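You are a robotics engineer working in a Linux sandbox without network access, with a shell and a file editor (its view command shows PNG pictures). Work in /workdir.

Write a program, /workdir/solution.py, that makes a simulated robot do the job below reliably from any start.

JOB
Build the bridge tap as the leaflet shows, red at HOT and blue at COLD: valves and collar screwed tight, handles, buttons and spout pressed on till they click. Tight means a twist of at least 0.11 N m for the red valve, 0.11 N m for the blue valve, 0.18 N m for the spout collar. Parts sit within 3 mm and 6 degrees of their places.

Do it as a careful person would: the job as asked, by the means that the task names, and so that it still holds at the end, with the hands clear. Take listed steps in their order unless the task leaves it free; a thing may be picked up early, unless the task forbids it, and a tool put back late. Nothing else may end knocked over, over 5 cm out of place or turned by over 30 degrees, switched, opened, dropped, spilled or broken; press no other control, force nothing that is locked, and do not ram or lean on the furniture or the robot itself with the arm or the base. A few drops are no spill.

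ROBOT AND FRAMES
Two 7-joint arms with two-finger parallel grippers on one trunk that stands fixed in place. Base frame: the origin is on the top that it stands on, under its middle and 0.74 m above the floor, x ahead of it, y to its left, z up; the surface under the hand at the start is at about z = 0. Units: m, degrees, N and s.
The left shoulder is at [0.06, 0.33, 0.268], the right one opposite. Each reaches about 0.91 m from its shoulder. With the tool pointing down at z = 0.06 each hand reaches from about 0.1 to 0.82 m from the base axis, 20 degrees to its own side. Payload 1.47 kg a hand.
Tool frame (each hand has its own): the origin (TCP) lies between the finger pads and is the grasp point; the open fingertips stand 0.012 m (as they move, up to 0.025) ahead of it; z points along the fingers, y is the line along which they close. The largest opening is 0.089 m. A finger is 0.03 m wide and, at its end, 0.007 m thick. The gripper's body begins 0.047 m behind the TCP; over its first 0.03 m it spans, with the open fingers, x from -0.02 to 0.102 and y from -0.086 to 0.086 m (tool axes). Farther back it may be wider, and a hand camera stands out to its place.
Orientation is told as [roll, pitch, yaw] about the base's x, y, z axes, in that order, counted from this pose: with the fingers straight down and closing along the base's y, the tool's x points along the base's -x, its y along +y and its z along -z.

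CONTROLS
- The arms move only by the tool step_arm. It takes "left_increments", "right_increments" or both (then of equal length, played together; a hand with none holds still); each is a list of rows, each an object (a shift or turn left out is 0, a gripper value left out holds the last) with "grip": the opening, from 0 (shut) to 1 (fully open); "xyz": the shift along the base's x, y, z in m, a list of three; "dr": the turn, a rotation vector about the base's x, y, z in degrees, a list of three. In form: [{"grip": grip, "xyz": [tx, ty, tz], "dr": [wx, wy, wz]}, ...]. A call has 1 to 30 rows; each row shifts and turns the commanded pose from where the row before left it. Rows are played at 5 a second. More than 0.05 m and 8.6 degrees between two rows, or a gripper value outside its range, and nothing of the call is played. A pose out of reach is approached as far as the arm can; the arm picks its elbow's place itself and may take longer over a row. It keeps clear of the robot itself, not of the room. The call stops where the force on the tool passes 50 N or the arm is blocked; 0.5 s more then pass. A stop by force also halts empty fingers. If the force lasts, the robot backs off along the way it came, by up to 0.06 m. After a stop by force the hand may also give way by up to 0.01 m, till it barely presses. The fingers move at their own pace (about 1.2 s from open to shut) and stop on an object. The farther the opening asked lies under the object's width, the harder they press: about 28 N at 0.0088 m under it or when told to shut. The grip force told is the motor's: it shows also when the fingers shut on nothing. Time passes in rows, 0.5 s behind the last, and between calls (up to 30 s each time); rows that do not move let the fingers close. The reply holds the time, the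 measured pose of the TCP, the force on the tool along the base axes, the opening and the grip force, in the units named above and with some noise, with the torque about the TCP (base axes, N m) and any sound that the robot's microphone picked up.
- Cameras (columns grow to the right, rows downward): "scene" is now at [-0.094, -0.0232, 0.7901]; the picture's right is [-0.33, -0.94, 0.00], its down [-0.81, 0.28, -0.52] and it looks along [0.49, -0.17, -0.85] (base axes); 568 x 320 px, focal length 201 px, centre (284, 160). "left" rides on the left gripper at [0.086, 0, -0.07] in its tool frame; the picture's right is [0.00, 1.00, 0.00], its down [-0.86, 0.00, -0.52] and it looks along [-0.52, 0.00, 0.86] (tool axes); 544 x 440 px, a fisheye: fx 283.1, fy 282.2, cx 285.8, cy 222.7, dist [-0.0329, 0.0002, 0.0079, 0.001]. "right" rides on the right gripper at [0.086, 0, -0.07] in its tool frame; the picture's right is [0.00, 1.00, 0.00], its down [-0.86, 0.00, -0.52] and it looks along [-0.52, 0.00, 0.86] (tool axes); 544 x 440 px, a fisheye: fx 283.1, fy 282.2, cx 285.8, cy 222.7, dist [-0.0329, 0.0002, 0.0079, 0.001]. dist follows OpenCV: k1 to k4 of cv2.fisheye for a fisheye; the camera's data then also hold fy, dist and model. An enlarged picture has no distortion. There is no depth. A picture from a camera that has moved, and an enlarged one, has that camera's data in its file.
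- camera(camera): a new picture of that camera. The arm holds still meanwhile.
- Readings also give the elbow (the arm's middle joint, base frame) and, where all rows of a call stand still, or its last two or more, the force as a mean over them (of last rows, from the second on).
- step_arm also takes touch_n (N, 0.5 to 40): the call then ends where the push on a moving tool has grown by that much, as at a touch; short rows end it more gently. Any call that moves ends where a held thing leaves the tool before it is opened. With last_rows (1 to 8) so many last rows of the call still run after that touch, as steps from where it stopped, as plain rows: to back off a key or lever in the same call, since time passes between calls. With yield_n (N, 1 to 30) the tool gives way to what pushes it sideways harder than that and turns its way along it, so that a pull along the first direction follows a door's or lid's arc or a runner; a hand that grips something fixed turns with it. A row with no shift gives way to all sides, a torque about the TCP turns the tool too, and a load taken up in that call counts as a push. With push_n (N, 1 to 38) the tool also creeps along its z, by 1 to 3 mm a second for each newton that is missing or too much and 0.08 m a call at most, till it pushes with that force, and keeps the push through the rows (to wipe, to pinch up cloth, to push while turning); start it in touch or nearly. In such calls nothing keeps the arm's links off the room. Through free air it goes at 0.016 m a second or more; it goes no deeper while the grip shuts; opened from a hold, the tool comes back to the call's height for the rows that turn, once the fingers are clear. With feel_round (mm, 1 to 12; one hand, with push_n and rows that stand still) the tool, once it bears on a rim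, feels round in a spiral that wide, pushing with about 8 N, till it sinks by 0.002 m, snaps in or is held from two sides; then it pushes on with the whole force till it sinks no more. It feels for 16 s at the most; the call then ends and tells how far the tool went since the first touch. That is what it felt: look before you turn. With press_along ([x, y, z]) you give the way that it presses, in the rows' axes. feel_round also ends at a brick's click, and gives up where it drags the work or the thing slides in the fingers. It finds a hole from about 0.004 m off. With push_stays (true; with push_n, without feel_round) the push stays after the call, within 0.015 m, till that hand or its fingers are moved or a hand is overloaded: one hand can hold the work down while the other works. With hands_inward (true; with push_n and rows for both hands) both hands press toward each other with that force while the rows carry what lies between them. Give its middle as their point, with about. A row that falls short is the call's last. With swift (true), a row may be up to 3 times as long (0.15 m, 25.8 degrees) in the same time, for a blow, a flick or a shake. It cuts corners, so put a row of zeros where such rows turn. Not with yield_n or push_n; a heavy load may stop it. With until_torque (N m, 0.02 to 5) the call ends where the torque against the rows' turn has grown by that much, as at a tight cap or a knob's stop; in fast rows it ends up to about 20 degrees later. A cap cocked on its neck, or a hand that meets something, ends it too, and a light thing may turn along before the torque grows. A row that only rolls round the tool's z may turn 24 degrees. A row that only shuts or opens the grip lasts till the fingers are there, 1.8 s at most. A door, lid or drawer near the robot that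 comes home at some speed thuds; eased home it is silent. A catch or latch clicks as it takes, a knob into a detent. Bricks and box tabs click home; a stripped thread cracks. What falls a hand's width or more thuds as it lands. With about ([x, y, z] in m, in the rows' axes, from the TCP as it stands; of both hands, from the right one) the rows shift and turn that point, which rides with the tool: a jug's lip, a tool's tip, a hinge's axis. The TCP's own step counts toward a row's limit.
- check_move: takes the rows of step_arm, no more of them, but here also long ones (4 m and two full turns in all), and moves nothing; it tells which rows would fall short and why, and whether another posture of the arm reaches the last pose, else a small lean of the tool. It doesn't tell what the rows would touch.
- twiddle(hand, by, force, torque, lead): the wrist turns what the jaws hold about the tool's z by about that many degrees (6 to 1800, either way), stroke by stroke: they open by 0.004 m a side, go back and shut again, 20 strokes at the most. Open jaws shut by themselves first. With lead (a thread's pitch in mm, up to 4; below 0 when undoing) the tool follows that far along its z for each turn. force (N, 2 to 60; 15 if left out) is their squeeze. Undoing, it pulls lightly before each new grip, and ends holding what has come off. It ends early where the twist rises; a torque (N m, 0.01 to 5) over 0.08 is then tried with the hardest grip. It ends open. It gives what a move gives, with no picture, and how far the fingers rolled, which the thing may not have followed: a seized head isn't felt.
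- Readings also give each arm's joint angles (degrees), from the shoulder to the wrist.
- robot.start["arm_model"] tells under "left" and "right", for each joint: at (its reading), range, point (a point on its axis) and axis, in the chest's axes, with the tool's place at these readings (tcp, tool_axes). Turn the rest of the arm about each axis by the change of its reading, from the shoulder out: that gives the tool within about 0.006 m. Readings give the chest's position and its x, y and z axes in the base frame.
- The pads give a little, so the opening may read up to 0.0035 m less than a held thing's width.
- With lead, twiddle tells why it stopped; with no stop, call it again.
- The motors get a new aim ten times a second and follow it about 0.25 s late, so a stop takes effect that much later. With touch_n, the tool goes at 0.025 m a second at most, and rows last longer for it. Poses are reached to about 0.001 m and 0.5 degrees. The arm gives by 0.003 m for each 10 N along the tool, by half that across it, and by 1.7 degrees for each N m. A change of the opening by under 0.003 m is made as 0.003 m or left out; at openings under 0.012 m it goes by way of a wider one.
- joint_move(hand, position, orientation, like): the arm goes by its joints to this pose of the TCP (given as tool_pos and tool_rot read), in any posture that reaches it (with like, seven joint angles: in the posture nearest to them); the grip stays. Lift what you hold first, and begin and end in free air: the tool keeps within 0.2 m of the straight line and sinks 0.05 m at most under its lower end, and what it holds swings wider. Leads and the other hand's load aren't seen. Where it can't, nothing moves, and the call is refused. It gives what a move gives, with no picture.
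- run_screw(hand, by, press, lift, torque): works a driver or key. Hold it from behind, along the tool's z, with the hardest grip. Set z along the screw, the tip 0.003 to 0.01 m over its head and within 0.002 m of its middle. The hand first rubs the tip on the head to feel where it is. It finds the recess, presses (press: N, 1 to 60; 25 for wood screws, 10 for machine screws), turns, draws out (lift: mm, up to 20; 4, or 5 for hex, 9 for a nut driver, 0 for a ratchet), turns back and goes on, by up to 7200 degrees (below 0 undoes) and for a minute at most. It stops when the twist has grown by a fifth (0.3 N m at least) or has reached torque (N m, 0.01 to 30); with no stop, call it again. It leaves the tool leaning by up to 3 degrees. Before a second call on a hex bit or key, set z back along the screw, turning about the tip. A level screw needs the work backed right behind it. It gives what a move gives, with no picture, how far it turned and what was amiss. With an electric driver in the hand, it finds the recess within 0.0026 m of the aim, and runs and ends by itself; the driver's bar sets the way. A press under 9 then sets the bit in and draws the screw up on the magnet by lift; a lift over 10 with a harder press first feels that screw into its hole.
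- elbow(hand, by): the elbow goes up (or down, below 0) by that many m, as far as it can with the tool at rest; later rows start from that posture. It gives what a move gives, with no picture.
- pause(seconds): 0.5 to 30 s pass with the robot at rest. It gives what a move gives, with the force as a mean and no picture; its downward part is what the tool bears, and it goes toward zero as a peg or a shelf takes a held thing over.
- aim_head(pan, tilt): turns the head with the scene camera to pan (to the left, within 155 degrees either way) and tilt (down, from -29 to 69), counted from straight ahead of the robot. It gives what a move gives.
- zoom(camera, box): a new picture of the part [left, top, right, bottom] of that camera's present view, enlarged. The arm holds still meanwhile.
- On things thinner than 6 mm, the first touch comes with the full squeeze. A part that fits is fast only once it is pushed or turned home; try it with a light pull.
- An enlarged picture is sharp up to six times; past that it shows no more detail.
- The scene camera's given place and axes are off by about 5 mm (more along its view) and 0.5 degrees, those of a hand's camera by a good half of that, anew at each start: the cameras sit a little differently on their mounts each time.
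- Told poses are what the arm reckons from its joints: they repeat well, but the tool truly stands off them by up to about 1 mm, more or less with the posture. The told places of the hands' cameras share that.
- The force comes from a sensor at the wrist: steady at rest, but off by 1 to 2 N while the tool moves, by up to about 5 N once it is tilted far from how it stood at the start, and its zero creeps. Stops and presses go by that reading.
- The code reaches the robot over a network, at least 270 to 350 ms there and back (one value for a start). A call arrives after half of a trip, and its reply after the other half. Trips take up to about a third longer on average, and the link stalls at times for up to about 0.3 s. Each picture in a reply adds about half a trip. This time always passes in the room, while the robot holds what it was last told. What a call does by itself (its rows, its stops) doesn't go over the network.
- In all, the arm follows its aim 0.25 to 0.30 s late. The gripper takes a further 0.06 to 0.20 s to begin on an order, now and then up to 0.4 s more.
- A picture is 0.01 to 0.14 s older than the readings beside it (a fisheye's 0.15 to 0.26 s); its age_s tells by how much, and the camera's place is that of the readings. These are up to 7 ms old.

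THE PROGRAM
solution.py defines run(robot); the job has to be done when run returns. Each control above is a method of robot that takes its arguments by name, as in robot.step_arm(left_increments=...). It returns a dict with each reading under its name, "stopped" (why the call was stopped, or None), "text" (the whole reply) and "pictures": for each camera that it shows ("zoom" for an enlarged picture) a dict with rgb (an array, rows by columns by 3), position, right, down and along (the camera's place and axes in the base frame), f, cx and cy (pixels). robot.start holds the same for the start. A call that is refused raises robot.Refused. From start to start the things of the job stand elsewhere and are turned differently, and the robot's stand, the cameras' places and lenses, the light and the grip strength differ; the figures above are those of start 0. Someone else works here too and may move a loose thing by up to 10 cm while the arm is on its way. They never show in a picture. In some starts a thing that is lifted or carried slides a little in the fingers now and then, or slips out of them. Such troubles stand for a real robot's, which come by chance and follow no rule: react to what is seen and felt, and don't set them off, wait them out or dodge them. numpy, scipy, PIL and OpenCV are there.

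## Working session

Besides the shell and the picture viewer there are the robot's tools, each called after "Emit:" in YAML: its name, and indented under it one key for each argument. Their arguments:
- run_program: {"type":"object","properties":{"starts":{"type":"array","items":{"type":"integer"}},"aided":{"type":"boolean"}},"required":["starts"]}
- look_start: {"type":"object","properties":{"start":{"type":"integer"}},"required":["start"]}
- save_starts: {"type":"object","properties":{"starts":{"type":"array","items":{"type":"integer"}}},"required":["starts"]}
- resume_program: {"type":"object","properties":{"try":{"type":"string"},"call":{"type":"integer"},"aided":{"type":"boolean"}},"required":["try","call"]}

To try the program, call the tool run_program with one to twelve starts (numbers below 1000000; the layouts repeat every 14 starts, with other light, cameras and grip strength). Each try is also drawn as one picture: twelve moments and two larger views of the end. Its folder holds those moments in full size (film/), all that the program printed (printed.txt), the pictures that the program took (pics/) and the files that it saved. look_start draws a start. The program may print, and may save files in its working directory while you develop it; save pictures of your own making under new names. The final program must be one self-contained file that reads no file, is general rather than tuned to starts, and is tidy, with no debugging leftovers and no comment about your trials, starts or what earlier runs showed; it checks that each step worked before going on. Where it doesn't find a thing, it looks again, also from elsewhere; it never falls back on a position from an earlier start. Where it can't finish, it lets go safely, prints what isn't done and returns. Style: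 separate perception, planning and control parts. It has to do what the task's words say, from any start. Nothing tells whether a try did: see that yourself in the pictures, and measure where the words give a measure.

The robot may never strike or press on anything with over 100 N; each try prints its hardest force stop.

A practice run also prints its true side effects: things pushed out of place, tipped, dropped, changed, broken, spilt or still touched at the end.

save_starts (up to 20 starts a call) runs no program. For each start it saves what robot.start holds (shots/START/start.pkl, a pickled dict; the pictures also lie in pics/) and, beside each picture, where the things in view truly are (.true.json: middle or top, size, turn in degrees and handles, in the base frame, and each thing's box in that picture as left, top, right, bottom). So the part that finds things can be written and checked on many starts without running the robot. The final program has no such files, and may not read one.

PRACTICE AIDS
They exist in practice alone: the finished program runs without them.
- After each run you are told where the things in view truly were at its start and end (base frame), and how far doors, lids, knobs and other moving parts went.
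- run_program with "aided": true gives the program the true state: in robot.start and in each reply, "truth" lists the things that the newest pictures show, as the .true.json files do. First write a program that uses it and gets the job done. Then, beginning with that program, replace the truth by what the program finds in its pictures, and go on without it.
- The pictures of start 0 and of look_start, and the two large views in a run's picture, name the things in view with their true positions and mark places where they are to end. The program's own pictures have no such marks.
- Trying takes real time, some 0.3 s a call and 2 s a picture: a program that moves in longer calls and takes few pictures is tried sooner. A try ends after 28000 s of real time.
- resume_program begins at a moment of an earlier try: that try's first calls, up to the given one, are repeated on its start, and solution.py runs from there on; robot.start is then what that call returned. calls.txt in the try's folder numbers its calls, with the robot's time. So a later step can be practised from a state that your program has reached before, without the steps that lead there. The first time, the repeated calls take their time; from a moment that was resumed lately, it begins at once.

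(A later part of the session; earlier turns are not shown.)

```bash
cd /workdir; cat src/c_vision.py src/e_arm.py
```

```text
# ======================================================================
# PERCEPTION
# ======================================================================

class View:
    """A picture without distortion, with its camera's pose (x right, y down, z along)."""

    def __init__(self, picture, camera):
        self.rgb, self.camera = picture["rgb"], camera
        self.f, self.centre = picture["f"], np.array([picture["cx"], picture["cy"]]) - 0.5
        self.size = np.array(self.rgb.shape[1::-1])
        self._tones = None

    @property
    def eye(self):
        return self.camera[:3, 3]

    @property
    def tones(self):
        """Brightness and two colour ratios, on a log scale so that shade matters little."""
        if self._tones is None:
            log = np.log(cv2.GaussianBlur(self.rgb.astype(np.float32), (0, 0), 0.8) + 24)
            r, g, b = np.moveaxis(log, 2, 0)
            self._tones = np.dstack([(r + g + b) / 3 * 0.6, (r - g) * 1.3, (g - b) * 0.7]).astype(np.float32)
        return self._tones

    def project(self, points):
        p = (np.asarray(points) - self.eye) @ self.camera[:3, :3]
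        return self.centre + self.f * p[..., :2] / np.maximum(p[..., 2:], 0.005)

    def rays(self, pixels):
        xy = (np.asarray(pixels, float) - self.centre) / self.f
        return unit(np.concatenate([xy, np.ones_like(xy[..., :1])], -1) @ self.camera[:3, :3].T)

    def on_level(self, pixels, z):
        """Where these pixels lie if they are at this height."""
        rays = self.rays(pixels)
        return self.eye + rays * (z - self.eye[2]) / np.minimum(rays[..., 2:], -1e-3)

    def shows(self, pixels, border=2):
        return ((pixels > border) & (pixels < self.size - 1 - border)).all(-1)

    def scale(self, point):
        """Pixels for each metre at this point."""
        return self.f / max((point - self.eye) @ self.camera[:3, 2], 0.02)

    def sample(self, image, pixels):
        pixels = pixels.astype(np.float32)
        return cv2.remap(image, pixels[..., 0], pixels[..., 1], cv2.INTER_LINEAR,
                         borderMode=cv2.BORDER_REPLICATE)


def contour(view, shape, T, screens=(), most=400):
    """The samples of a shape that make edges in a view, their pixels and their normals there."""
    eye = apply(inverse(T), view.eye)
    sight = eye - shape.points
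    left, right = (shape.left * sight).sum(1) > 0, (shape.right * sight).sum(1) > 0
    index = np.flatnonzero((left != right) | (shape.sharp & left))
    index = index[view.shows(view.project(apply(T, shape.points[index])), 4)]
    if len(index) > 2 * most:
        index = index[np.linspace(0, len(index) - 1, 2 * most).astype(int)]
    for screen, place in ((shape, T),) + tuple(screens):
        into = inverse(place)
        index = index[~screen.hides(apply(into @ T, shape.points[index]), apply(into, view.eye))]
    pixels = view.project(apply(T, shape.points[index]))
    along = unit(view.project(apply(T, shape.points[index] + shape.tangents[index] * 1e-4)) - pixels)
    return index, pixels, np.c_[-along[:, 1], along[:, 0]]


def edge_strength(view, pixels, normals, offsets):
    """How sharply the picture changes across each contour point, at offsets along its normal."""
    along = np.c_[normals[:, 1], -normals[:, 0]][:, None]
    line = pixels[:, None] + normals[:, None] * np.r_[offsets[0] - 1, offsets, offsets[-1] + 1][:, None]
    tones = sum(view.sample(view.tones, line + along * s) for s in (-1.2, 0, 1.2)) / 3
    return np.linalg.norm(tones[:, 2:] - tones[:, :-2], axis=2)


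def nearest_edges(view, pixels, normals, reach):
    """For each contour point the offset of the likeliest edge within reach (pixels), and its weight."""
    offsets = np.arange(-np.ceil(reach) - 1, np.ceil(reach) + 2)
    strength = edge_strength(view, pixels, normals, offsets)
    before, middle, after = strength[:, :-2], strength[:, 1:-1], strength[:, 2:]
    merit = np.where((middle >= before) & (middle > after), middle / (middle + 0.06), 0)
    best = (merit * np.exp(-0.7 * (offsets[1:-1] / reach) ** 2)).argmax(1)
    rows = np.arange(len(pixels))
    a, b, c = before[rows, best], middle[rows, best], after[rows, best]
    fraction = np.clip(0.5 * (a - c) / np.minimum(a - 2 * b + c, -1e-9), -0.5, 0.5)
    return offsets[1:-1][best] + fraction, np.where(b > 0.018, merit[rows, best], 0)


def silhouette(view, shape, T, canvas=None, value=None):
    """The pixels that a shape covers; with value, a function of the colour, each piece gets its own."""
    canvas = np.zeros(view.rgb.shape[:2], np.uint8) if canvas is None else canvas
    lumps = [(apply(T, lump), colour) for lump, colour in shape.lumps]
    for lump, colour in sorted(lumps, key=lambda item: -np.linalg.norm(item[0].mean(0) - view.eye)):
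        if ((lump - view.eye) @ view.camera[:3, 2]).max() > 0.005:
            hull = cv2.convexHull(np.clip(view.project(lump) * 8, -1e5, 1e5).astype(np.int32))
            cv2.fillConvexPoly(canvas, hull, 255 if value is None else value(colour), shift=3)
    return canvas


def outline(view, shape, T, screens=(), most=400):
    """The part of the contour that stands against the background, with outward normals."""
    index, pixels, normals = contour(view, shape, T, screens, 3 * most)
    if len(index) == 0:
        return index, pixels, normals
    covered = view.sample(silhouette(view, shape, T), pixels[:, None] + normals[:, None] * [[-2.5], [2.5]]) > 128
    rim = covered[:, 0] != covered[:, 1]
    return index[rim], pixels[rim], (normals * np.where(covered[:, :1], 1, -1))[rim]


# ======================================================================
# PLANNING
# ======================================================================

def screws(points, axes, degrees):
    """The motions (n x 7 x 4 x 4) that turn by these angles about the joints' axes."""
    R = Rotation.from_rotvec((axes * np.radians(degrees)[..., None]).reshape(-1, 3)).as_matrix()
    T = np.tile(np.eye(4), degrees.shape + (1, 1))
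    T[..., :3, :3] = R.reshape(degrees.shape + (3, 3))
    T[..., :3, 3] = points - (T[..., :3, :3] @ points[..., None])[..., 0]
    return T


class Arm:
    """The kinematics of one arm. A posture is a row of seven joint angles in degrees."""

    def __init__(self, model, chest):
        self.points = apply(chest, model["point"])
        self.axes = unit(np.array(model["axis"]) @ chest[:3, :3].T)
        self.home = chest @ pose(model["tcp"], axes_from(model["tool_axes"][2], model["tool_axes"][0]))
        back = self.frames(-np.array([model["at"]]))[0]
        self.points = np.array([apply(T, p) for T, p in zip(back, self.points)])
        self.axes = np.array([T[:3, :3] @ a for T, a in zip(back, self.axes)])
        self.home = back[7] @ self.home
        self.low, self.high = np.array(model["range"]).T
        self.shoulder = self.points[0]
        self.sense = np.sign(self.axes[0, 2])
        mirror = (1, -np.sign(self.shoulder[1]), 1)
        links = [(link, beads(np.multiply(a, mirror), np.multiply(b, mirror), r)) for link, a, b, r in LINK_COVER]
        self.link = np.concatenate([np.full(len(spheres), link) for link, spheres in links])
        self.cover = np.vstack([spheres for _, spheres in links]) + np.r_[self.shoulder, 0]

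    def frames(self, Q):
        """For each posture, the motion of each link away from the all-zero posture."""
        steps = screws(self.points, self.axes, np.asarray(Q, float))
        F = [np.tile(np.eye(4), (len(Q), 1, 1))]
        for k in range(7):
            F.append(F[-1] @ steps[:, k])
        return np.stack(F, 1)

    def tool(self, Q):
        return self.frames(Q)[:, 7] @ self.home

    def slack(self, Q):
        """How far the joint nearest to one of its limits is from it."""
        return np.minimum(Q - self.low, self.high - Q).min(-1)

    def strain(self, Q):
        """A measure of how awkward postures are: near a limit or a dead point, or far from elbow-up."""
        ease = np.linalg.svd(self.jacobian(Q)[1], compute_uv=False)[:, -1]
        return (np.maximum(1 - self.slack(Q) / 30, 0) ** 2 * 2 + np.maximum(1 - ease / 0.08, 0) ** 2 * 4
                + (Q[:, 2] / 120) ** 2 + (Q[:, 4] / 240) ** 2)

    def spheres(self, posture, gap):
        """The cover of the whole arm and its gripper."""
        F, hand = self.frames([posture]), hand_cover(gap)
        hand = hand[(hand[:, 3] > 0.009) | (np.arange(len(hand)) % 4 == 0)]
        return np.vstack([place_cover(F, self.cover, self.link)[0],
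                          np.c_[apply(F[0, 7] @ self.home, hand[:, :3]), hand[:, 3]]])

    def jacobian(self, Q):
        F = self.frames(Q)
        T = F[:, 7] @ self.home
        axes = (F[:, :7, :3, :3] @ self.axes[..., None])[..., 0]
        points = (F[:, :7, :3, :3] @ self.points[..., None])[..., 0] + F[:, :7, :3, 3]
        return T, np.concatenate([np.cross(axes, T[:, None, :3, 3] - points), 0.3 * axes], 2).transpose(0, 2, 1)

    def solve(self, goals, Q, rounds=30, ease=0.0):
        """Postures near Q that put the tool at the goals, and which of them do.

        With ease, the spare freedom is used to draw the joints away from their limits.
        """
        Q = np.array(Q, float)
        goals = np.broadcast_to(goals, (len(Q), 4, 4))
        for step in range(rounds + 1):
            T, J = self.jacobian(Q)
            turn = Rotation.from_matrix(goals[:, :3, :3] @ T[:, :3, :3].transpose(0, 2, 1)).as_rotvec()
            error = np.c_[goals[:, :3, 3] - T[:, :3, 3], 0.3 * turn]
            size = np.linalg.norm(error, axis=1)
            if step == rounds or (not ease and size.max() < 1e-4):
                return Q, size < 5e-4
            push = np.clip(self.low + 25 - Q, 0, 30) - np.clip(Q - self.high + 25, 0, 30)
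            push = np.radians(push) * (ease if step < rounds - 6 else 0)
            damping = (1e-5 + 0.05 * size ** 2)[:, None, None] * np.eye(6)
            rest = error[..., None] - J @ push[..., None]
            Jt = J.transpose(0, 2, 1)
            move = np.degrees(push + (Jt @ np.linalg.solve(J @ Jt + damping, rest))[..., 0])
            Q += move / np.maximum(1, np.abs(move).max(1, keepdims=True) / 25)
            if ease:
                Q[:, ::2] = wrap(Q[:, ::2])
                Q[:, 1::2] = np.clip(Q[:, 1::2], self.low[1::2], self.high[1::2])

    def seeds(self, goal):
        """Elbow-up postures that face the goal, to start the search from."""
        towards = heading(goal[:3, 3] - 0.2 * goal[:3, 2] - self.shoulder)
        near = apart(goal[:3, 3], self.shoulder) < 0.42
        wrists = ((0, 60), (90, 60), (-90, 60), (170, -50), (-170, -50), (0, -30))
        Q = np.array([[self.sense * (towards + swing), -35 if near else 10, -self.sense * swing,
                       150 if near else 110, roll, bend, 0]
                      for swing in (0, -50, 50) for roll, bend in wrists], float)
        T = self.tool(Q)
        twist = np.arctan2(T[:, :3, 1] @ goal[:3, 0], T[:, :3, 0] @ goal[:3, 0])
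        Q[:, 6] = np.degrees(twist) * np.sign(self.axes[6] @ self.home[:3, 2])
        Q[:, ::2] = wrap(Q[:, ::2])
        return Q


# Capsules that cover the right arm in its all-zero posture: link, both ends and radius,
# in mm from the shoulder. The left arm is its mirror image.
LINK_COVER = (
    (0, (0, 0, -250), (0, 0, -110), 52),
    (1, (0, 0, -100), (0, 0, -20), 51), (1, (0, -14, 0), (0, 30, 0), 53),
    (2, (0, 72, -5), (0, 72, 110), 51), (2, (0, 60, 110), (0, 0, 110), 50), (2, (0, 0, 110), (0, 0, 180), 47),
    (3, (0, 0, 180), (10, 10, 245), 46), (3, (10, 10, 245), (52, 25, 293), 47), (3, (52, 25, 293), (52, -40, 293), 49),
    (4, (52, -66, 293), (-22, -66, 372), 49), (4, (-22, -60, 372), (-22, -5, 378), 47),
    (4, (-25, 0, 378), (-25, 0, 480), 42),
    (5, (-25, -3, 480), (-25, -52, 565), 39), (5, (-25, -52, 565), (-25, -54, 640), 39),
    (6, (-25, -15, 635), (-25, 15, 635), 42), (6, (-25, 0, 640), (-101, 0, 632), 43),
    (6, (-60, 0, 662), (-60, 0, 662), 43), (6, (-101, 0, 635), (-101, 0, 745), 41))


def beads(start, end, radius, spacing=0.7):
    """Spheres (x, y, z, radius in m) along a capsule that is given in mm."""
    count = 1 + int(np.ceil(np.linalg.norm(np.subtract(end, start)) / (radius * spacing)))
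    return np.c_[np.linspace(start, end, count), np.full(count, radius)] * MM


def hand_cover(gap):
    """Spheres that cover the gripper at an opening, in the tool frame."""
    half, tip = gap / 2 / MM, fingertip(gap) / MM
    swing = np.arcsin((half - 9) / 55) + 0.4
    capsules = [((89, 0, -79), (89, 0, -79), 23), ((75, 0, -90), (40, 0, -115), 10),
                ((-46, 0, -82), (-46, 0, -98), 22), ((0, -14, -112), (0, 14, -112), 38),
                ((0, -42, -146), (0, 42, -146), 15), ((0, -18, -82), (0, 18, -82), 33),
                ((0, -26, -62), (0, 26, -62), 23)]
    for side in (-1, 1):
        knee = (0, side * (35 + 44 * np.sin(swing)), -91 + 44 * np.cos(swing))
        capsules += [((x, side * (half + 3.5), tip - 3.8), (x, side * (half + 3.5), tip - 30), 4.0)
                     for x in (-12.5, -4, 4, 12.5)]
        capsules += [((0, side * (half + 6), tip - 19), (0, side * (half + 10), tip - 44), 9.5),
                     ((0, side * (half + 12), tip - 48), knee, 14), (knee, (0, side * 35, -91), 13)]
    return np.vstack([beads(*capsule, spacing=1.4) for capsule in capsules])


def place_cover(frames, cover, link):
    """The spheres of a cover (n x m x 4) for n sets of link motions."""
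    spheres = np.tile(cover, (len(frames), 1, 1))
    for k in np.unique(link):
        F = frames[:, k]
        spheres[:, link == k, :3] = cover[link == k, :3] @ F[:, :3, :3].transpose(0, 2, 1) + F[:, None, :3, 3]
    return spheres


def between(a, b):
    """For each set of spheres in a, the least distance to the spheres b (one set, or one for each)."""
    p, q = a[..., :3], np.swapaxes(b[..., :3], -1, -2)
    squares = (p ** 2).sum(-1)[..., None] + (q ** 2).sum(-2)[..., None, :] - 2 * p @ q
    return (np.sqrt(np.abs(squares)) - a[..., 3:] - b[..., None, :, 3]).min((-1, -2))


# Roughly how far the arm's end moves for each degree of each joint.
JOINT_SWEEP = np.radians([0.55, 0.55, 0.45, 0.5, 0.25, 0.28, 0.1])
```

```bash
cd /workdir; cat src/f_plan.py src/g_grasp.py src/h_control.py
```

```text
class Obstacles:
    """Rounded boxes to keep clear of."""

    def __init__(self, blocks):
        places, halves, corners = (np.array(column) for column in zip(*blocks))
        self.centres, self.axes, self.halves, self.corners = places[:, :3, 3], places[:, :3, :3], halves, corners
        self.radii = np.linalg.norm(halves, axis=1) + corners

    def clearance(self, spheres, far=0.04):
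        """How far each sphere is from the nearest box; far at the most."""
        flat = spheres.reshape(-1, 4)
        i, k = np.nonzero(cdist(flat[:, :3], self.centres) < flat[:, 3:] + self.radii + far)
        q = np.abs(np.einsum("ni,nij->nj", flat[i, :3] - self.centres[k], self.axes[k])) - self.halves[k]
        side = np.hypot(*np.maximum(q[:, :2], 0).T) + np.minimum(q[:, :2].max(1), 0) - self.corners[k]
        gap = np.hypot(np.maximum(side, 0), np.maximum(q[:, 2], 0)) + np.minimum(np.maximum(side, q[:, 2]), 0)
        least = np.full(len(flat), far)
        np.minimum.at(least, i, gap - flat[i, 3])
        return least.reshape(spheres.shape[:-1])


class Table:
    """The table top: x runs towards the wall behind it."""

    def __init__(self, place, depth, width):
        self.place, self.half = place, np.array([depth, width]) / 2

    def inside(self, points):
        """How far points are within the table's edges."""
        return (self.half - np.abs(apply(inverse(self.place), points)[..., :2])).min(-1)

    def blocks(self):
        """The top itself, the wall behind it and whatever stands at its ends."""
        x, y = self.half
        return [(self.place @ pose(centre), half, 0.0) for centre, half in (
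            ((0, 0, -0.5), (2, 2, 0.5)), ((x + 0.48, 0, 1), (0.5, 2, 1)),
            ((0, y + 0.52, 0), (2, 0.5, 0.25)), ((0, -y - 0.52, 0), (2, 0.5, 0.25)))]


def blocks_of(things):
    return [(thing.place @ place, half, corner) for thing in things for place, half, corner in thing.kind.shape.blocks]


def cover_of(shape, place):
    """Spheres around a shape that stands at this pose."""
    spheres = []
    for T, half, corner in shape.blocks:
        radius, length = np.hypot(*half[:2]) + corner, max(half[2] - corner / 2, 0)
        ends = apply(place @ T, [UP * length, -UP * length]) / MM
        spheres.append(beads(*ends, 1.12 * radius / MM, spacing=1.5))
    return np.vstack(spheres)


class Space:
    """The free space of one arm while the other stands still. Clearances are net of safety margins."""

    def __init__(self, arm, other, blocks, gap, load=None):
        self.arm, self.obstacles, self.other = arm, Obstacles(blocks + MAST.blocks), other
        self.hand = hand_cover(gap) if load is None else np.vstack([hand_cover(gap), load])
        self.hand_margin = np.where(self.hand[:, 2] > -0.035, 0.001, 0.004)
        self.link = np.r_[arm.link, np.full(len(self.hand), 7)]
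        self.cover = np.vstack([arm.cover, np.c_[apply(arm.home, self.hand[:, :3]), self.hand[:, 3]]])
        self.margin = np.r_[np.full(len(arm.link), 0.01), self.hand_margin]
        self.bulky = (self.cover[:, 3] > 0.009) | (np.arange(len(self.link)) % 4 == 0)

    def hand_clearance(self, tools):
        """The clearance of the gripper alone at these tool poses."""
        spheres = np.tile(self.hand, (len(tools), 1, 1))
        spheres[..., :3] = self.hand[:, :3] @ tools[:, :3, :3].transpose(0, 2, 1) + tools[:, None, :3, 3]
        fixed = np.vstack([self.other, self.arm.cover[self.arm.link == 0]])
        return np.minimum((self.obstacles.clearance(spheres) - self.hand_margin).min(1),
                          between(spheres, fixed) - 0.005)

    def clearance(self, Q):
        spheres = place_cover(self.arm.frames(Q), self.cover, self.link)
        moving = self.link >= 2
        least = (self.obstacles.clearance(spheres[:, moving]) - self.margin[moving]).min(1)
        least = np.minimum(least, between(spheres[:, moving & self.bulky], self.other) - 0.008)
        for outer, inner in ((7, (0, 1, 2, 3, 4)), (6, (0, 1, 2)), (5, (0, 1)), (4, (0,))):
            a, b = spheres[:, (self.link == outer) & self.bulky], spheres[:, np.isin(self.link, inner)]
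            least = np.minimum(least, between(a, b) - 0.005)
        return least

    def passable(self, a, b, need):
        """Whether the joints can go straight from one posture to another."""
        count = 2 + int(np.abs(b - a) @ JOINT_SWEEP / 0.02)
        return all((self.clearance(np.linspace(a, b, count)[k::3]) >= need).all() for k in range(min(3, count)))

    def route(self, start, goal, rng):
        """Postures from start to goal between which the joints can go straight, or None."""
        need = min(0.015, self.clearance(np.array([start, goal])).min() - 0.002)
        tools = self.arm.tool(np.array([start, goal]))
        for height in (0.0, 0.2, 0.3, 0.4):
            lifted = np.array([raised(T, max(0.0, height - T[2, 3])) for T in tools])
            via, reached = self.arm.solve(lifted, [start, goal])
            way = [start, via[0], via[1], goal]
            if reached.all() and self.arm.slack(via).min() > 2 and all(
                    self.passable(a, b, need) for a, b in zip(way, way[1:])):
                return self.shortened(way, need)
        return self.explore(start, goal, need, rng)

    def explore(self, start, goal, need, rng):
        """Grows a tree of postures from either end till the two meet."""
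        low = np.maximum(np.minimum(start, goal) - 50, self.arm.low + 5)
        high = np.minimum(np.maximum(start, goal) + 50, self.arm.high - 5)
        trees = ([[start]], [[goal]])
        for turn in range(240):
            mine, theirs = trees[turn % 2], trees[1 - turn % 2]
            aim = rng.uniform(low, high)
            way = min(mine, key=lambda w: np.abs(w[-1] - aim) @ JOINT_SWEEP)
            step = way[-1] + (aim - way[-1]) * rng.uniform(0.15, 0.8)
            if not self.passable(way[-1], step, need):
                continue
            mine.append(way + [step])
            for back in sorted(theirs, key=lambda w: np.abs(w[-1] - step) @ JOINT_SWEEP)[:2]:
                if self.passable(step, back[-1], need):
                    whole = mine[-1] + back[::-1]
                    return self.shortened(whole[::-1] if turn % 2 else whole, need)
        return None

    def shortened(self, way, need):
        short, at = [way[0]], 0
        while at < len(way) - 1:
            at = next(k for k in range(len(way) - 1, at, -1) if k == at + 1 or self.passable(way[at], way[k], need))
            short.append(way[at])
        return short

    def postures(self, chains, now):
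        """For chains of tool poses (n x m x 4 x 4), the best posture to begin each with, and its cost."""
        chains = np.asarray(chains)
        costs, best = np.full(len(chains), np.inf), np.zeros((len(chains), 7))
        roomy = self.hand_clearance(chains.reshape(-1, 4, 4)).reshape(len(chains), -1).min(1) > 0
        near = np.linalg.norm(chains[:, :, :3, 3] - 0.25 * chains[:, :, :3, 2] - self.arm.shoulder, axis=2).max(1) < 0.76
        live = np.flatnonzero(roomy & near)
        if len(live) == 0:
            return best, costs
        seeds = [np.vstack([now, self.arm.seeds(chains[i, 0])]) for i in live]
        owner = np.repeat(live, len(seeds[0]))
        first, good = self.arm.solve(chains[owner, 0], np.vstack(seeds), rounds=24, ease=0.3)
        Q, cost = first, np.abs(first - now) @ JOINT_SWEEP * 0.25
        for k in range(chains.shape[1]):
            if k:
                before = Q
                Q, good = self.arm.solve(chains[owner, k], Q, rounds=8)
                good &= np.abs(Q - before)[:, :6].max(1) < 35
            good &= self.arm.slack(Q) > 6
            first, Q, cost, owner = first[good], Q[good], cost[good], owner[good]
            if len(Q) == 0:
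                return best, costs
            cost += self.arm.strain(Q) / chains.shape[1]
            room = self.clearance(Q)
            cost += np.where(room > 0, 20 * np.maximum(0.015 - room, 0), np.inf) / chains.shape[1]
            first, Q, cost, owner = (a[room > 0] for a in (first, Q, cost, owner))
            if len(Q) == 0:
                return best, costs
        order = np.argsort(-cost)
        best[owner[order]], costs[owner[order]] = first[order], cost[order]
        return best, costs


HOVER = 0.05
PLAY = 0.012


@functools.lru_cache(maxsize=None)
def grasps_of(hold):
    """Tool poses in a part's frame, their costs, and for each the number of its direction."""
    tip = fingertip(hold.width)
    anchors = hold.line[[len(hold.line) // 2]] if len(hold.line) < 40 else hold.line[12::12]
    corners = np.array([(x, 0, z) for x in (-0.0125, 0.0125) for z in (tip - 0.0038, tip - 0.036)])
    found = []
    for way, (azimuth, tilt) in enumerate(itertools.product(hold.azimuths, range(-165, 181, 15))):
        about, options = turned(UP, azimuth), []
        line = hold.line if len(hold.line) > 40 else apply(about, hold.line)
        for anchor, x, depth in itertools.product(anchors, (0, -5, 5, -10, 10), (4, 6, 8.5, 12, 16, 22)):
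            G = pose(anchor, about[:3, :3] @ TOOL_DOWN @ spin((0, 1, 0), tilt)) @ pose((x * MM, 0, depth * MM - tip))
            on = apply(inverse(G), line)
            on = on[(np.abs(on[:, 0]) < 0.0135) & (on[:, 2] < tip - 0.002) & (on[:, 2] > tip - 0.036)]
            if len(on) >= hold.cover and apply(G, corners)[:, 2].min() - 0.0038 >= hold.floor:
                edge = max(0.0, on[:, 2].mean() - tip + 0.008) + 0.3 * abs(on[:, 0].mean())
                options.append((1 - min(len(on), 24) / min(len(line), 24) + 60 * edge + 0.002 * depth, way, G))
        found += sorted(options, key=lambda option: option[0])[:6]
    costs, ways, poses = (np.array(column) for column in zip(*found))
    return poses, costs, ways


def approach(tools, height=HOVER):
    """Chains of poses that come straight down to these."""
    return np.array([[raised(T, height), raised(T, height / 2), T] for T in tools])


def picks(space, thing):
    """The grasps of a thing that leave the gripper clear, one for each direction, best first."""
    grasps, costs, ways = grasps_of(thing.kind.hold)
    tools = thing.place @ grasps
    costs = costs + 2.5 * (1 + tools[:, 2, 2]) + 8 * tools[:, 2, 1] ** 2
    index = np.flatnonzero((tools[:, 2, 2] < -0.45) & (np.abs(tools[:, 2, 1]) < 0.3))
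    for height in (0, HOVER / 2, HOVER):
        room = space.hand_clearance(pose(UP * height) @ tools[index])
        costs[index] += 60 * np.maximum(0.004 - room, 0)
        index = index[room > 0]
        if len(index) == 0:
            return []
    index = index[np.argsort(costs[index])]
    index = index[np.sort(np.unique(ways[index], return_index=True)[1])]
    return [(costs[i], grasps[i]) for i in index]


# ======================================================================
# CONTROL
# ======================================================================

FULL_GAP = 0.0888
MOUNT = pose((0.086, 0, -0.07), axes_from((-0.5172, 0, 0.8559), (0, 1, 0)))


def camera_pose(picture):
    return pose(picture["position"], axes_from(picture["along"], picture["right"]))


class Link:
    """The line to the robot; it keeps the newest readings."""

    def __init__(self, robot):
        self.robot, self.readings = robot, dict(robot.start)

    def call(self, name, **arguments):
        try:
            reply = getattr(self.robot, name)(**arguments)
        except self.robot.Refused as refusal:
            raise Refusal(f"{name} was refused: {refusal}") from None
        self.readings.update(reply)
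        return reply


class Hand:
    """One arm with its gripper and its camera."""

    def __init__(self, link, side):
        self.link, self.side = link, side
        start = link.robot.start
        self.arm = Arm(start["arm_model"][side], pose(start["chest position"], np.transpose(start["chest axes"])))
        self.lens = start["pictures"][side]
        self.told_mount = inverse(self.tool) @ camera_pose(self.lens)
        self.mount = self.told_mount

    def reading(self, name):
        return np.array(self.link.readings[f"{self.side}_{name}"], float)

    @property
    def tool(self):
        turn = Rotation.from_euler("xyz", self.reading("tool_rot"), degrees=True)
        return pose(self.reading("tool_pos"), turn.as_matrix() @ TOOL_DOWN)

    @property
    def joints(self):
        return self.reading("joint angles")

    @property
    def gap(self):
        return float(self.reading("finger_gap"))

    @property
    def force(self):
        return self.reading("contact_force")

    def play(self, rows, **options):
        return self.link.call("step_arm", **{f"{self.side}_increments": rows}, **options)

    def rows_to(self, goal, stride):
        step = difference(goal, self.tool)
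        turn = np.degrees(step[3:])
        count = int(np.clip(np.ceil(max(np.linalg.norm(step[:3]) / stride, np.linalg.norm(turn) / 8)), 1, 28))
        return [{"xyz": (step[:3] / count).tolist(), "dr": (turn / count).tolist()}] * count

    def glide(self, goal, stride=0.02, **options):
        """Moves the tool straight to a pose."""
        return self.play(self.rows_to(goal, stride), **options)

    def grip(self, gap):
        return self.play([{"grip": float(np.clip(gap / FULL_GAP, 0, 1))}])

    def swing(self, posture, goal=None):
        """Goes by the joints to a posture; goal is the tool's exact pose there."""
        goal = self.arm.tool([posture])[0] if goal is None else goal
        turn = Rotation.from_matrix(goal[:3, :3] @ TOOL_DOWN).as_euler("xyz", degrees=True)
        return self.link.call("joint_move", hand=self.side, position=goal[:3, 3].tolist(),
                              orientation=turn.tolist(), like=[float(q) for q in posture])

    def follow(self, route, goal=None):
        """Follows a route in hops so short that the joints go straight."""
        hops = []
        for a, b in zip(route, route[1:]):
            count = int(np.ceil(np.abs(b - a) @ JOINT_SWEEP / 0.9 + 1e-6))
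            hops += list(np.linspace(a, b, count + 1)[1:])
        for index, posture in enumerate(hops):
            reply = self.swing(posture, goal if index == len(hops) - 1 else None)
            if reply["stopped"]:
                raise Trouble(f"the {self.side} arm was stopped: {reply['stopped']}")

    def pixel_of(self, point):
        """Where a point is in the fisheye picture."""
        x, y, z = apply(inverse(self.tool @ self.mount), point)
        off = np.arctan2(np.hypot(x, y), z)
        bent = off * (1 + sum(k * off ** (2 * n + 2) for n, k in enumerate(self.lens["dist"])))
        return np.array([self.lens["cx"], self.lens["cy"]]) + self.lens["f"] * bent * unit([x, y])

    def look(self, point, radius):
        """An enlarged view of what is within a radius of a point."""
        camera, size = self.tool @ self.mount, np.array(self.lens["rgb"].shape[1::-1])
        half = np.clip(self.lens["f"] * np.arctan(radius / np.linalg.norm(point - camera[:3, 3])), 40, 170)
        centre = np.clip(self.pixel_of(point), half, size - half)
        box = [int(v) for v in np.r_[centre - half, centre + half]]
        picture = self.link.call("zoom", camera=self.side, box=box)["pictures"]["zoom"]
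        return View(picture, camera_pose(picture) @ inverse(self.told_mount) @ self.mount)
```

```bash
cd /workdir; cat mk.sh exp/lab.py exp/e5.py exp/e7.py exp/e9.py; cat mock.py dev.py
```

```text
#!/bin/bash
cat /workdir/src/*.py /workdir/exp/lab.py "$@" > /workdir/solution.py
import builtins,pickle,time
_out=open('out.txt','w')
def print(*a): builtins.print(*a,file=_out,flush=True)
np.set_printoptions(precision=4,suppress=True,linewidth=200)
KINDS={k.name:k for k in (TAP,LEAFLET,VALVE_BLOCK,SPOUT_BLOCK,RED_VALVE,BLUE_VALVE,SHROUD,HANDLE,RED_BUTTON,BLUE_BUTTON,BUSH,COLLAR,SPOUT)}
def from_truth(name,c,yaw,tilt=0):
    k=KINDS[name]; R=spin(UP,yaw)
    if 'valve' in name and k in (RED_VALVE,BLUE_VALVE):
        if tilt>45: R=R@spin((1,0,0),90)
        return Thing(k,pose(np.array(c)-R[:,2]*0.033,R))
    if k is SPOUT:
        R=spin(UP,yaw-90); return Thing(k,pose(np.array([c[0],c[1],0.006])-R[:,0]*0.053,R@spin((0,1,0),2)))
    if k is SPOUT_BLOCK: R=spin(UP,yaw-90)
    if k is LEAFLET: R=spin(UP,yaw+90)
    return Thing(k,pose([c[0],c[1],0],R))
START1=[('blue index button',(0.291,0.095,0.008),-177),('blue valve',(0.115,0.192,0.012),-179,90),('cross handle',(0.226,0.371,0.011),-83),('cross handle',(0.379,0.111,0.011),74),
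 ('leaflet',(0.573,0.011,0.133),-81),('nylon bush',(0.535,-0.325,0.013),41),('red index button',(0.299,0.042,0.008),-1),('red valve',(0.113,0.092,0.012),-107,90),('spout block',(0.231,-0.453,0.02),-35),
 ('spout collar',(0.305,-0.199,0.013),147),('swan neck spout',(0.219,-0.471,0.092),-35),('valve block',(0.2,0.2,0.01),-90),('valve shroud',(0.108,-0.185,0.016),39),('valve shroud',(0.371,-0.097,0.016),42)]
class Lab:
    def __init__(s,robot,arm_start=None):
        s.link=Link(robot); s.log=[]
        now=dict(robot.start); robot.start=pickle.load(open('/workdir/shots/1/start.pkl','rb')); s.link.readings=dict(robot.start)
        s.H={h:Hand(s.link,h) for h in HANDS}; s.link.readings.update(now); s.rng=np.random.default_rng(0)
        s.table=Table(pose((0.33,-0.05,0)),0.84,1.4); s.tap=Thing(TAP,pose((0.23,-0.05,0)))
        s.things=[s.tap]+[from_truth(*t) for t in START1]
    def get(s,kind,i=0): return [t for t in s.things if t.kind is kind][i]
    def space(s,h,gap=None,without=(),load=None):
        o=s.H['left' if h.side=='right' else 'right']
        return Space(h.arm,o.arm.spheres(o.joints,o.gap),s.table.blocks()+blocks_of([t for t in s.things if t not in without]),h.gap if gap is None else gap,load)
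    def show(s,h,tag='',r=None):
        R=s.link.readings; T=h.tool
        print(tag,h.side[0],'t',R['t'],T[:3,3],R[h.side+'_tool_rot'],'F',h.force,'M',h.reading('moment'),'gap',h.gap,R[h.side+'_grasp_force'],'q',h.joints,'STOP' if R['stopped'] else '',R['stopped'] or '')
        if r is not None:
            print('    ',{k:v for k,v in r.items() if not k.startswith(('left_','right_','chest','head')) and k not in('text','pictures','t','stopped','truth','arm_model')}, '|', r['text'].split('\nt:')[0][:400] if not r['text'].startswith('t:') else '')
    def travel(s,h,q,goal=None,**k):
        t=time.time(); route=s.space(h,**k).route(h.joints,q,s.rng); print('route',None if route is None else len(route),'%.1f s'%(time.time()-t))
        h.follow(route,goal); s.show(h,'travel'); print('   posture err',np.round(h.joints-q,1))
    def go(s,h,chains,**k):
        t=time.time(); Q,c=s.space(h,**k).postures(chains,h.joints); i=c.argmin(); print('go: feasible',np.isfinite(c).sum(),'of',len(c),'best',i,c[i],'%.1f s'%(time.time()-t))
        assert np.isfinite(c[i]); s.travel(h,Q[i],chains[i][0],**{a:b for a,b in k.items() if a!='without' or k.get('load') is not None}); return chains[i]
    def park(s,h):
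        sg=np.sign(h.arm.shoulder[1]); s.go(h,[[pose(h.arm.shoulder*[1,1,0]+level(sg*70)*0.3+UP*0.4,spin(UP,sg*70)@TOOL_DOWN)]])
    def shot(s,h,tag,P,rad):
        v=h.look(np.array(P,float),rad); s.log.append(dict(tag=tag,hand=h.side,rgb=v.rgb,f=v.f,cx=v.centre[0]+.5,cy=v.centre[1]+.5,tool=v.camera@inverse(h.mount),mount=h.mount,gap=h.gap)); s.save(); return v
    def scene(s,tag,P,half=24):
        p=s.link.call('camera',camera='scene')['pictures']['scene'] if not hasattr(s,'sc') else s.sc; s.sc=p
        d=np.array(P)-p['position']; u=np.array([p['cx'],p['cy']])+p['f']*np.array([d@p['right'],d@p['down']])/(d@p['along'])
        s.link.call('zoom',camera='scene',box=[int(u[0]-half*2),int(u[1]-half*1.1),int(u[0]+half*2),int(u[1]+half*1.1)])
    def save(s): pickle.dump(s.log,open('log.pkl','wb'))
    def watch(s,h,P,dist=0.2,els=(25,),pref=None):
        ch=[]
        for el in els:
            for az in range(0,360,20):
                a=-(level(az)*np.cos(np.radians(el))+UP*np.sin(np.radians(el)))
                ch.append([pose(np.array(P)-a*dist,axes_from(a,np.cross(UP,a)))@inverse(MOUNT)])
        return s.go(h,np.array(ch))
def grasp(tip_height,gap,az=0,tilt=0,x=0.0):
    """tool pose in the part frame: from the top, fingertips at this height"""
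    return turned(UP,az)@pose(UP*tip_height,TOOL_DOWN@spin((0,1,0),tilt))@pose((x,0,-fingertip(gap)))
def plan(L,v,hands,seats,height=0.035):
    best=(np.inf,)
    for h in hands:
        gap=v.kind.hold.width+PLAY; sp=L.space(h,gap,[v]); P=picks(sp,v)[:36]
        if not P: continue
        Q,c=sp.postures(approach([v.place@G for _,G in P]),h.joints); c=c+[p[0] for p in P]
        for i in np.argsort(c)[:4]:
            if c[i]>=best[0]: break
            Q2,c2=sp.postures(approach([s@P[i][1] for s in seats],height),Q[i])
            if c[i]+c2.min()<best[0]: best=(c[i]+c2.min(),h,P[i][1],Q[i])
    print('plan',v.kind.name,best[0],best[1].side,'\n',best[2]); return best[1:]
def pick(L,v,hands,seats,squeeze=0.0,height=0.035):
    h,G,q=plan(L,v,hands,seats,height); g=v.place@G; h.grip(v.kind.hold.width+PLAY)
    L.travel(h,q,raised(g,HOVER)); h.play([{}]); L.shot(h,'pre',v.middle,0.045)
    L.show(h,'down',h.glide(g,0.015,touch_n=10))
    L.show(h,'grip',h.grip(squeeze)); G=inverse(v.place)@h.tool
    L.shot(h,'held',v.middle,0.045)
    L.show(h,'lift',h.glide(raised(g,HOVER)))
    L.shot(h,'lifted',apply(h.tool,(0,0,0.01)),0.045)
    L.things.remove(v); return h,G
def bring(L,h,v,G,seats,height=0.035):
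    ch=approach([s@G for s in seats],height)
    Q,c=L.space(h,v.kind.hold.width+PLAY).postures(ch,h.joints); i=c.argmin(); print('bring',np.isfinite(c).sum(),c[i])
    L.travel(h,Q[i],ch[i][0],load=cover_of(v.kind.shape,inverse(G))); h.play([{}]); L.show(h,'above'); return ch[i][-1],seats[i]
def put_valve(L,kind,side,hands):
    v=L.get(kind); seat=L.tap.place@pose((0,side*0.09,0.115)); seats=[raised(seat,-0.009)@turned(UP,a) for a in range(0,360,15)]
    h,G=pick(L,v,hands,seats); g,s=bring(L,h,v,G,seats)
    P=lambda: apply(h.tool@inverse(G),(0,0,0.02))
    L.shot(h,'above',P(),0.05)
    L.show(h,'near',h.glide(raised(g,0.012)))
    L.shot(h,'near',P(),0.05)
    L.show(h,'in',h.glide(g,0.002,touch_n=4))
    L.shot(h,'in',P(),0.05)
    L.show(h,'open',h.grip(0.04))
    L.shot(h,'open',P(),0.05)
    L.show(h,'back',h.glide(raised(h.tool,0.06)))
    L.shot(h,'back',seat[:3,3]+UP*0.02,0.05)
    v.place=s; L.things.append(v)
def run(robot):
    L=Lab(robot); l,r=L.H['left'],L.H['right']
    L.park(r)
    put_valve(L,RED_VALVE,1,[l])
    put_valve(L,BLUE_VALVE,-1,[l])
def truth(r,name): return [(t['centre'],t['yaw'],t['tilt'],t['foot_top_z']) for t in r.get('truth',[]) if isinstance(t,dict) and t['name']==name]
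def peek(L,h,name):
    r=L.link.call('camera',camera=h.side); T=r['truth']; T=T['things'] if isinstance(T,dict) else T
    print('   truth',[(t['centre'],t['yaw'],t['tilt'],t['foot_top_z']) for t in T if t['name']==name])
def exact(L,h,goal,n=2):
    for k in range(n): h.glide(goal)
    print('   off',np.round(difference(goal,h.tool)*[1e3,1e3,1e3,57,57,57],2))
def run(robot):
    L=Lab(robot); l,r=L.H['left'],L.H['right']; h=l
    red,blue=L.get(RED_VALVE),L.get(BLUE_VALVE)
    red.place=pose((0.23,0.04,0.101),spin(UP,-46)); blue.place=pose((0.23,-0.14,0.101),spin(UP,-75))
    for v in (red,blue):
        g=L.go(h,approach([v.place@grasp(0.0215,0.024,a) for a in range(0,360,60)]),without=[v])[-1]
        exact(L,h,raised(g,HOVER),1); L.shot(h,'pre',v.middle,0.04)
        L.show(h,'down',h.glide(g,0.015,touch_n=6)); exact(L,h,g,1)
        if v is red:
            L.show(h,'grip',h.grip(0.02))
            for k in range(4):
                R=L.link.call('twiddle',hand='left',by=360,force=15,torque=0.13,lead=1.5); L.show(h,'tw',R); print(R['text'][:300]); peek(L,h,v.kind.name)
            L.shot(h,'post',v.middle,0.04)
        else:
            R=L.link.call('twiddle',hand='left',by=1800,force=15,torque=0.13,lead=1.5); L.show(h,'tw',R); print(R['text'][:300]); peek(L,h,v.kind.name)
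        h.grip(0.04); h.glide(raised(h.tool,0.06))
exec(open('/workdir/exp/e7.py').read().split('def run')[0]); exec(open('/workdir/exp/e5.py').read().split('def put_valve')[0])
def brief(tag,h,R):
    s=h.side; print(tag,R[s+'_tool_pos'],R[s+'_tool_rot'],R[s+'_contact_force'],R[s+'_moment'],R[s+'_finger_gap'],{a:v for a,v in R.items() if not a.startswith(('left','right','chest','head','stopped in')) and a not in('text','pictures','t','truth')})
def ramp(L,h,n,step=0.0007,limit=44):
    for k in range(n):
        R=h.play([{'xyz':[0,0,-step]},{},{}]); brief(k,h,R)
        if h.force[2]>limit or R['stopped']: break
def press(L,h,top,name):
    h.grip(0); g=pose(top,h.tool[:3,:3])@pose((0,0,-fingertip(0)))
    h.glide(raised(g,0.004)); brief('touch',h,h.glide(raised(g,-0.01),0.002,touch_n=3)); ramp(L,h,30,0.001); h.glide(raised(h.tool,0.05)); peek(L,h,name)
def run(robot):
    L=Lab(robot); l,r=L.H['left'],L.H['right']; h=l
    red,blue=L.get(RED_VALVE),L.get(BLUE_VALVE)
    red.place=pose((0.23,0.04,0.095),spin(UP,-41)); blue.place=pose((0.23,-0.14,0.096),spin(UP,15))
    for kind,i,z,high,turns in ((SHROUD,1,0.115,0.058,range(0,360,15)),(HANDLE,1,0.147,0.035,range(0,360,90)),(RED_BUTTON,0,0.1634,0.03,range(0,360,15))):
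        v=L.get(kind,i); seats=[pose((0.23,0.04,z),spin(UP,a)) for a in turns]
        h,G=pick(L,v,[l],seats,height=high); g,s=bring(L,h,v,G,seats,high)
        P=lambda: apply(h.tool@inverse(G),(0,0,0.005))
        exact(L,h,raised(g,high-0.008),1); L.shot(h,'above',P(),0.04)
        brief('in',h,h.glide(raised(g,-0.004),0.003,touch_n=4)); print('   part foot',(h.tool@inverse(G))[:3,3]); L.shot(h,'in',P(),0.04); peek(L,h,kind.name)
        if kind is HANDLE: ramp(L,h,14,limit=20); peek(L,h,kind.name)
        h.grip(kind.hold.width+0.012); peek(L,h,kind.name); h.glide(raised(h.tool,0.04)); L.shot(h,'after',s[:3,3]+UP*0.015,0.04)
        v.place=s; L.things.append(v)
        if kind is not SHROUD: press(L,h,s[:3,3]+UP*(0.034 if kind is HANDLE else 0.022),kind.name); L.shot(h,'after',s[:3,3]+UP*0.015,0.04)
"""kinematic mock of the robot for planner checks"""
import pickle,numpy as np,sys,types,os
from scipy.spatial.transform import Rotation as Rot
R0=np.diag([-1.,1,-1])
class Mock:
    class Refused(Exception): pass
    def __init__(s,S,n=1):
        s.S=S; s.start=pickle.load(open(f'/workdir/shots/{n}/start.pkl','rb')); s.st={k:v for k,v in s.start.items()}
        ch=S.pose(s.start['chest position'],np.array(s.start['chest axes']).T)
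        s.A={h:S.Arm(s.start['arm_model'][h],ch) for h in S.HANDS}
    def set(s,h,q,T):
        s.st[h+'_joint angles']=list(q); s.st[h+'_tool_pos']=T[:3,3].tolist(); s.st[h+'_tool_rot']=Rot.from_matrix(T[:3,:3]@R0).as_euler('xyz',degrees=True).tolist()
        return dict(s.st)
    def joint_move(s,hand,position,orientation,like):
        return s.set(hand,like,s.S.pose(position,Rot.from_euler('xyz',orientation,degrees=True).as_matrix()@R0))
    def step_arm(s,left_increments=None,right_increments=None,**k):
        for h,rows in (('left',left_increments),('right',right_increments)):
            for r in rows or []:
                T=s.S.pose(s.st[h+'_tool_pos'],Rot.from_euler('xyz',s.st[h+'_tool_rot'],degrees=True).as_matrix()@R0)
                T=s.S.nudged(T,np.r_[r.get('xyz',[0,0,0]),np.radians(r.get('dr',[0,0,0]))])
                q,ok=s.A[h].solve(T,[s.st[h+'_joint angles']]); s.set(h,q[0],T)
                if 'grip' in r: s.st[h+'_finger_gap']=max(r['grip']*0.0888,0.025)
        return dict(s.st)
    def zoom(s,**k): return {'pictures':{'zoom':s.start['pictures']['scene']},'text':'t:','stopped':None}
    def camera(s,camera): return {'pictures':{camera:s.start['pictures'][camera]},'text':'t:','stopped':None}
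    def __getattr__(s,n): return lambda **k: dict(s.st)
if __name__=='__main__':
    os.makedirs('/tmp/mock',exist_ok=True); os.chdir('/tmp/mock')
    S=types.ModuleType('sol'); sys.modules['sol']=S; exec(compile(open('/workdir/solution.py').read(),'/workdir/solution.py','exec'),S.__dict__)
    try: S.run(Mock(S,int(sys.argv[1]) if len(sys.argv)>1 else 1))
    finally: print(open('out.txt').read()[-3000:])
import glob,pickle,numpy as np,cv2,sys,os
def load(*names):
    g={'__name__':'sol'}; 
    import types; m=types.ModuleType('sol'); sys.modules['sol']=m
    for f in sorted(glob.glob('/workdir/src/*.py')):
        if not names or os.path.basename(f)[0] in names:
            exec(compile(open(f).read(),f,'exec'),m.__dict__)
    return m
def told(p):
    T=np.eye(4);R=np.column_stack([p['right'],p['down'],p['along']]);u,_,v=np.linalg.svd(R);T[:3,:3]=u@v;T[:3,3]=p['position'];return T
from scipy.spatial.transform import Rotation as Rot
def tool(st,h):
    T=np.eye(4);T[:3,:3]=Rot.from_euler('xyz',st[h+'_tool_rot'],degrees=True).as_matrix()@np.diag([-1.,1,-1]);T[:3,3]=st[h+'_tool_pos'];return T
def draw(S,view,items,screens=(),gamma=1,scale=1):
    im=(255*(view.rgb[...,::-1]/255.)**gamma).astype(np.uint8).copy()
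    if scale!=1: im=cv2.resize(im,None,fx=scale,fy=scale,interpolation=cv2.INTER_CUBIC)
    for shape,T in items:
        i,px,n=S.contour(view,shape,T,screens,most=1500)
        for u in px: cv2.circle(im,tuple((((u+0.5)*scale-0.5)*16).astype(int)),10,(0,255,0),-1,cv2.LINE_AA,4)
    return im
```

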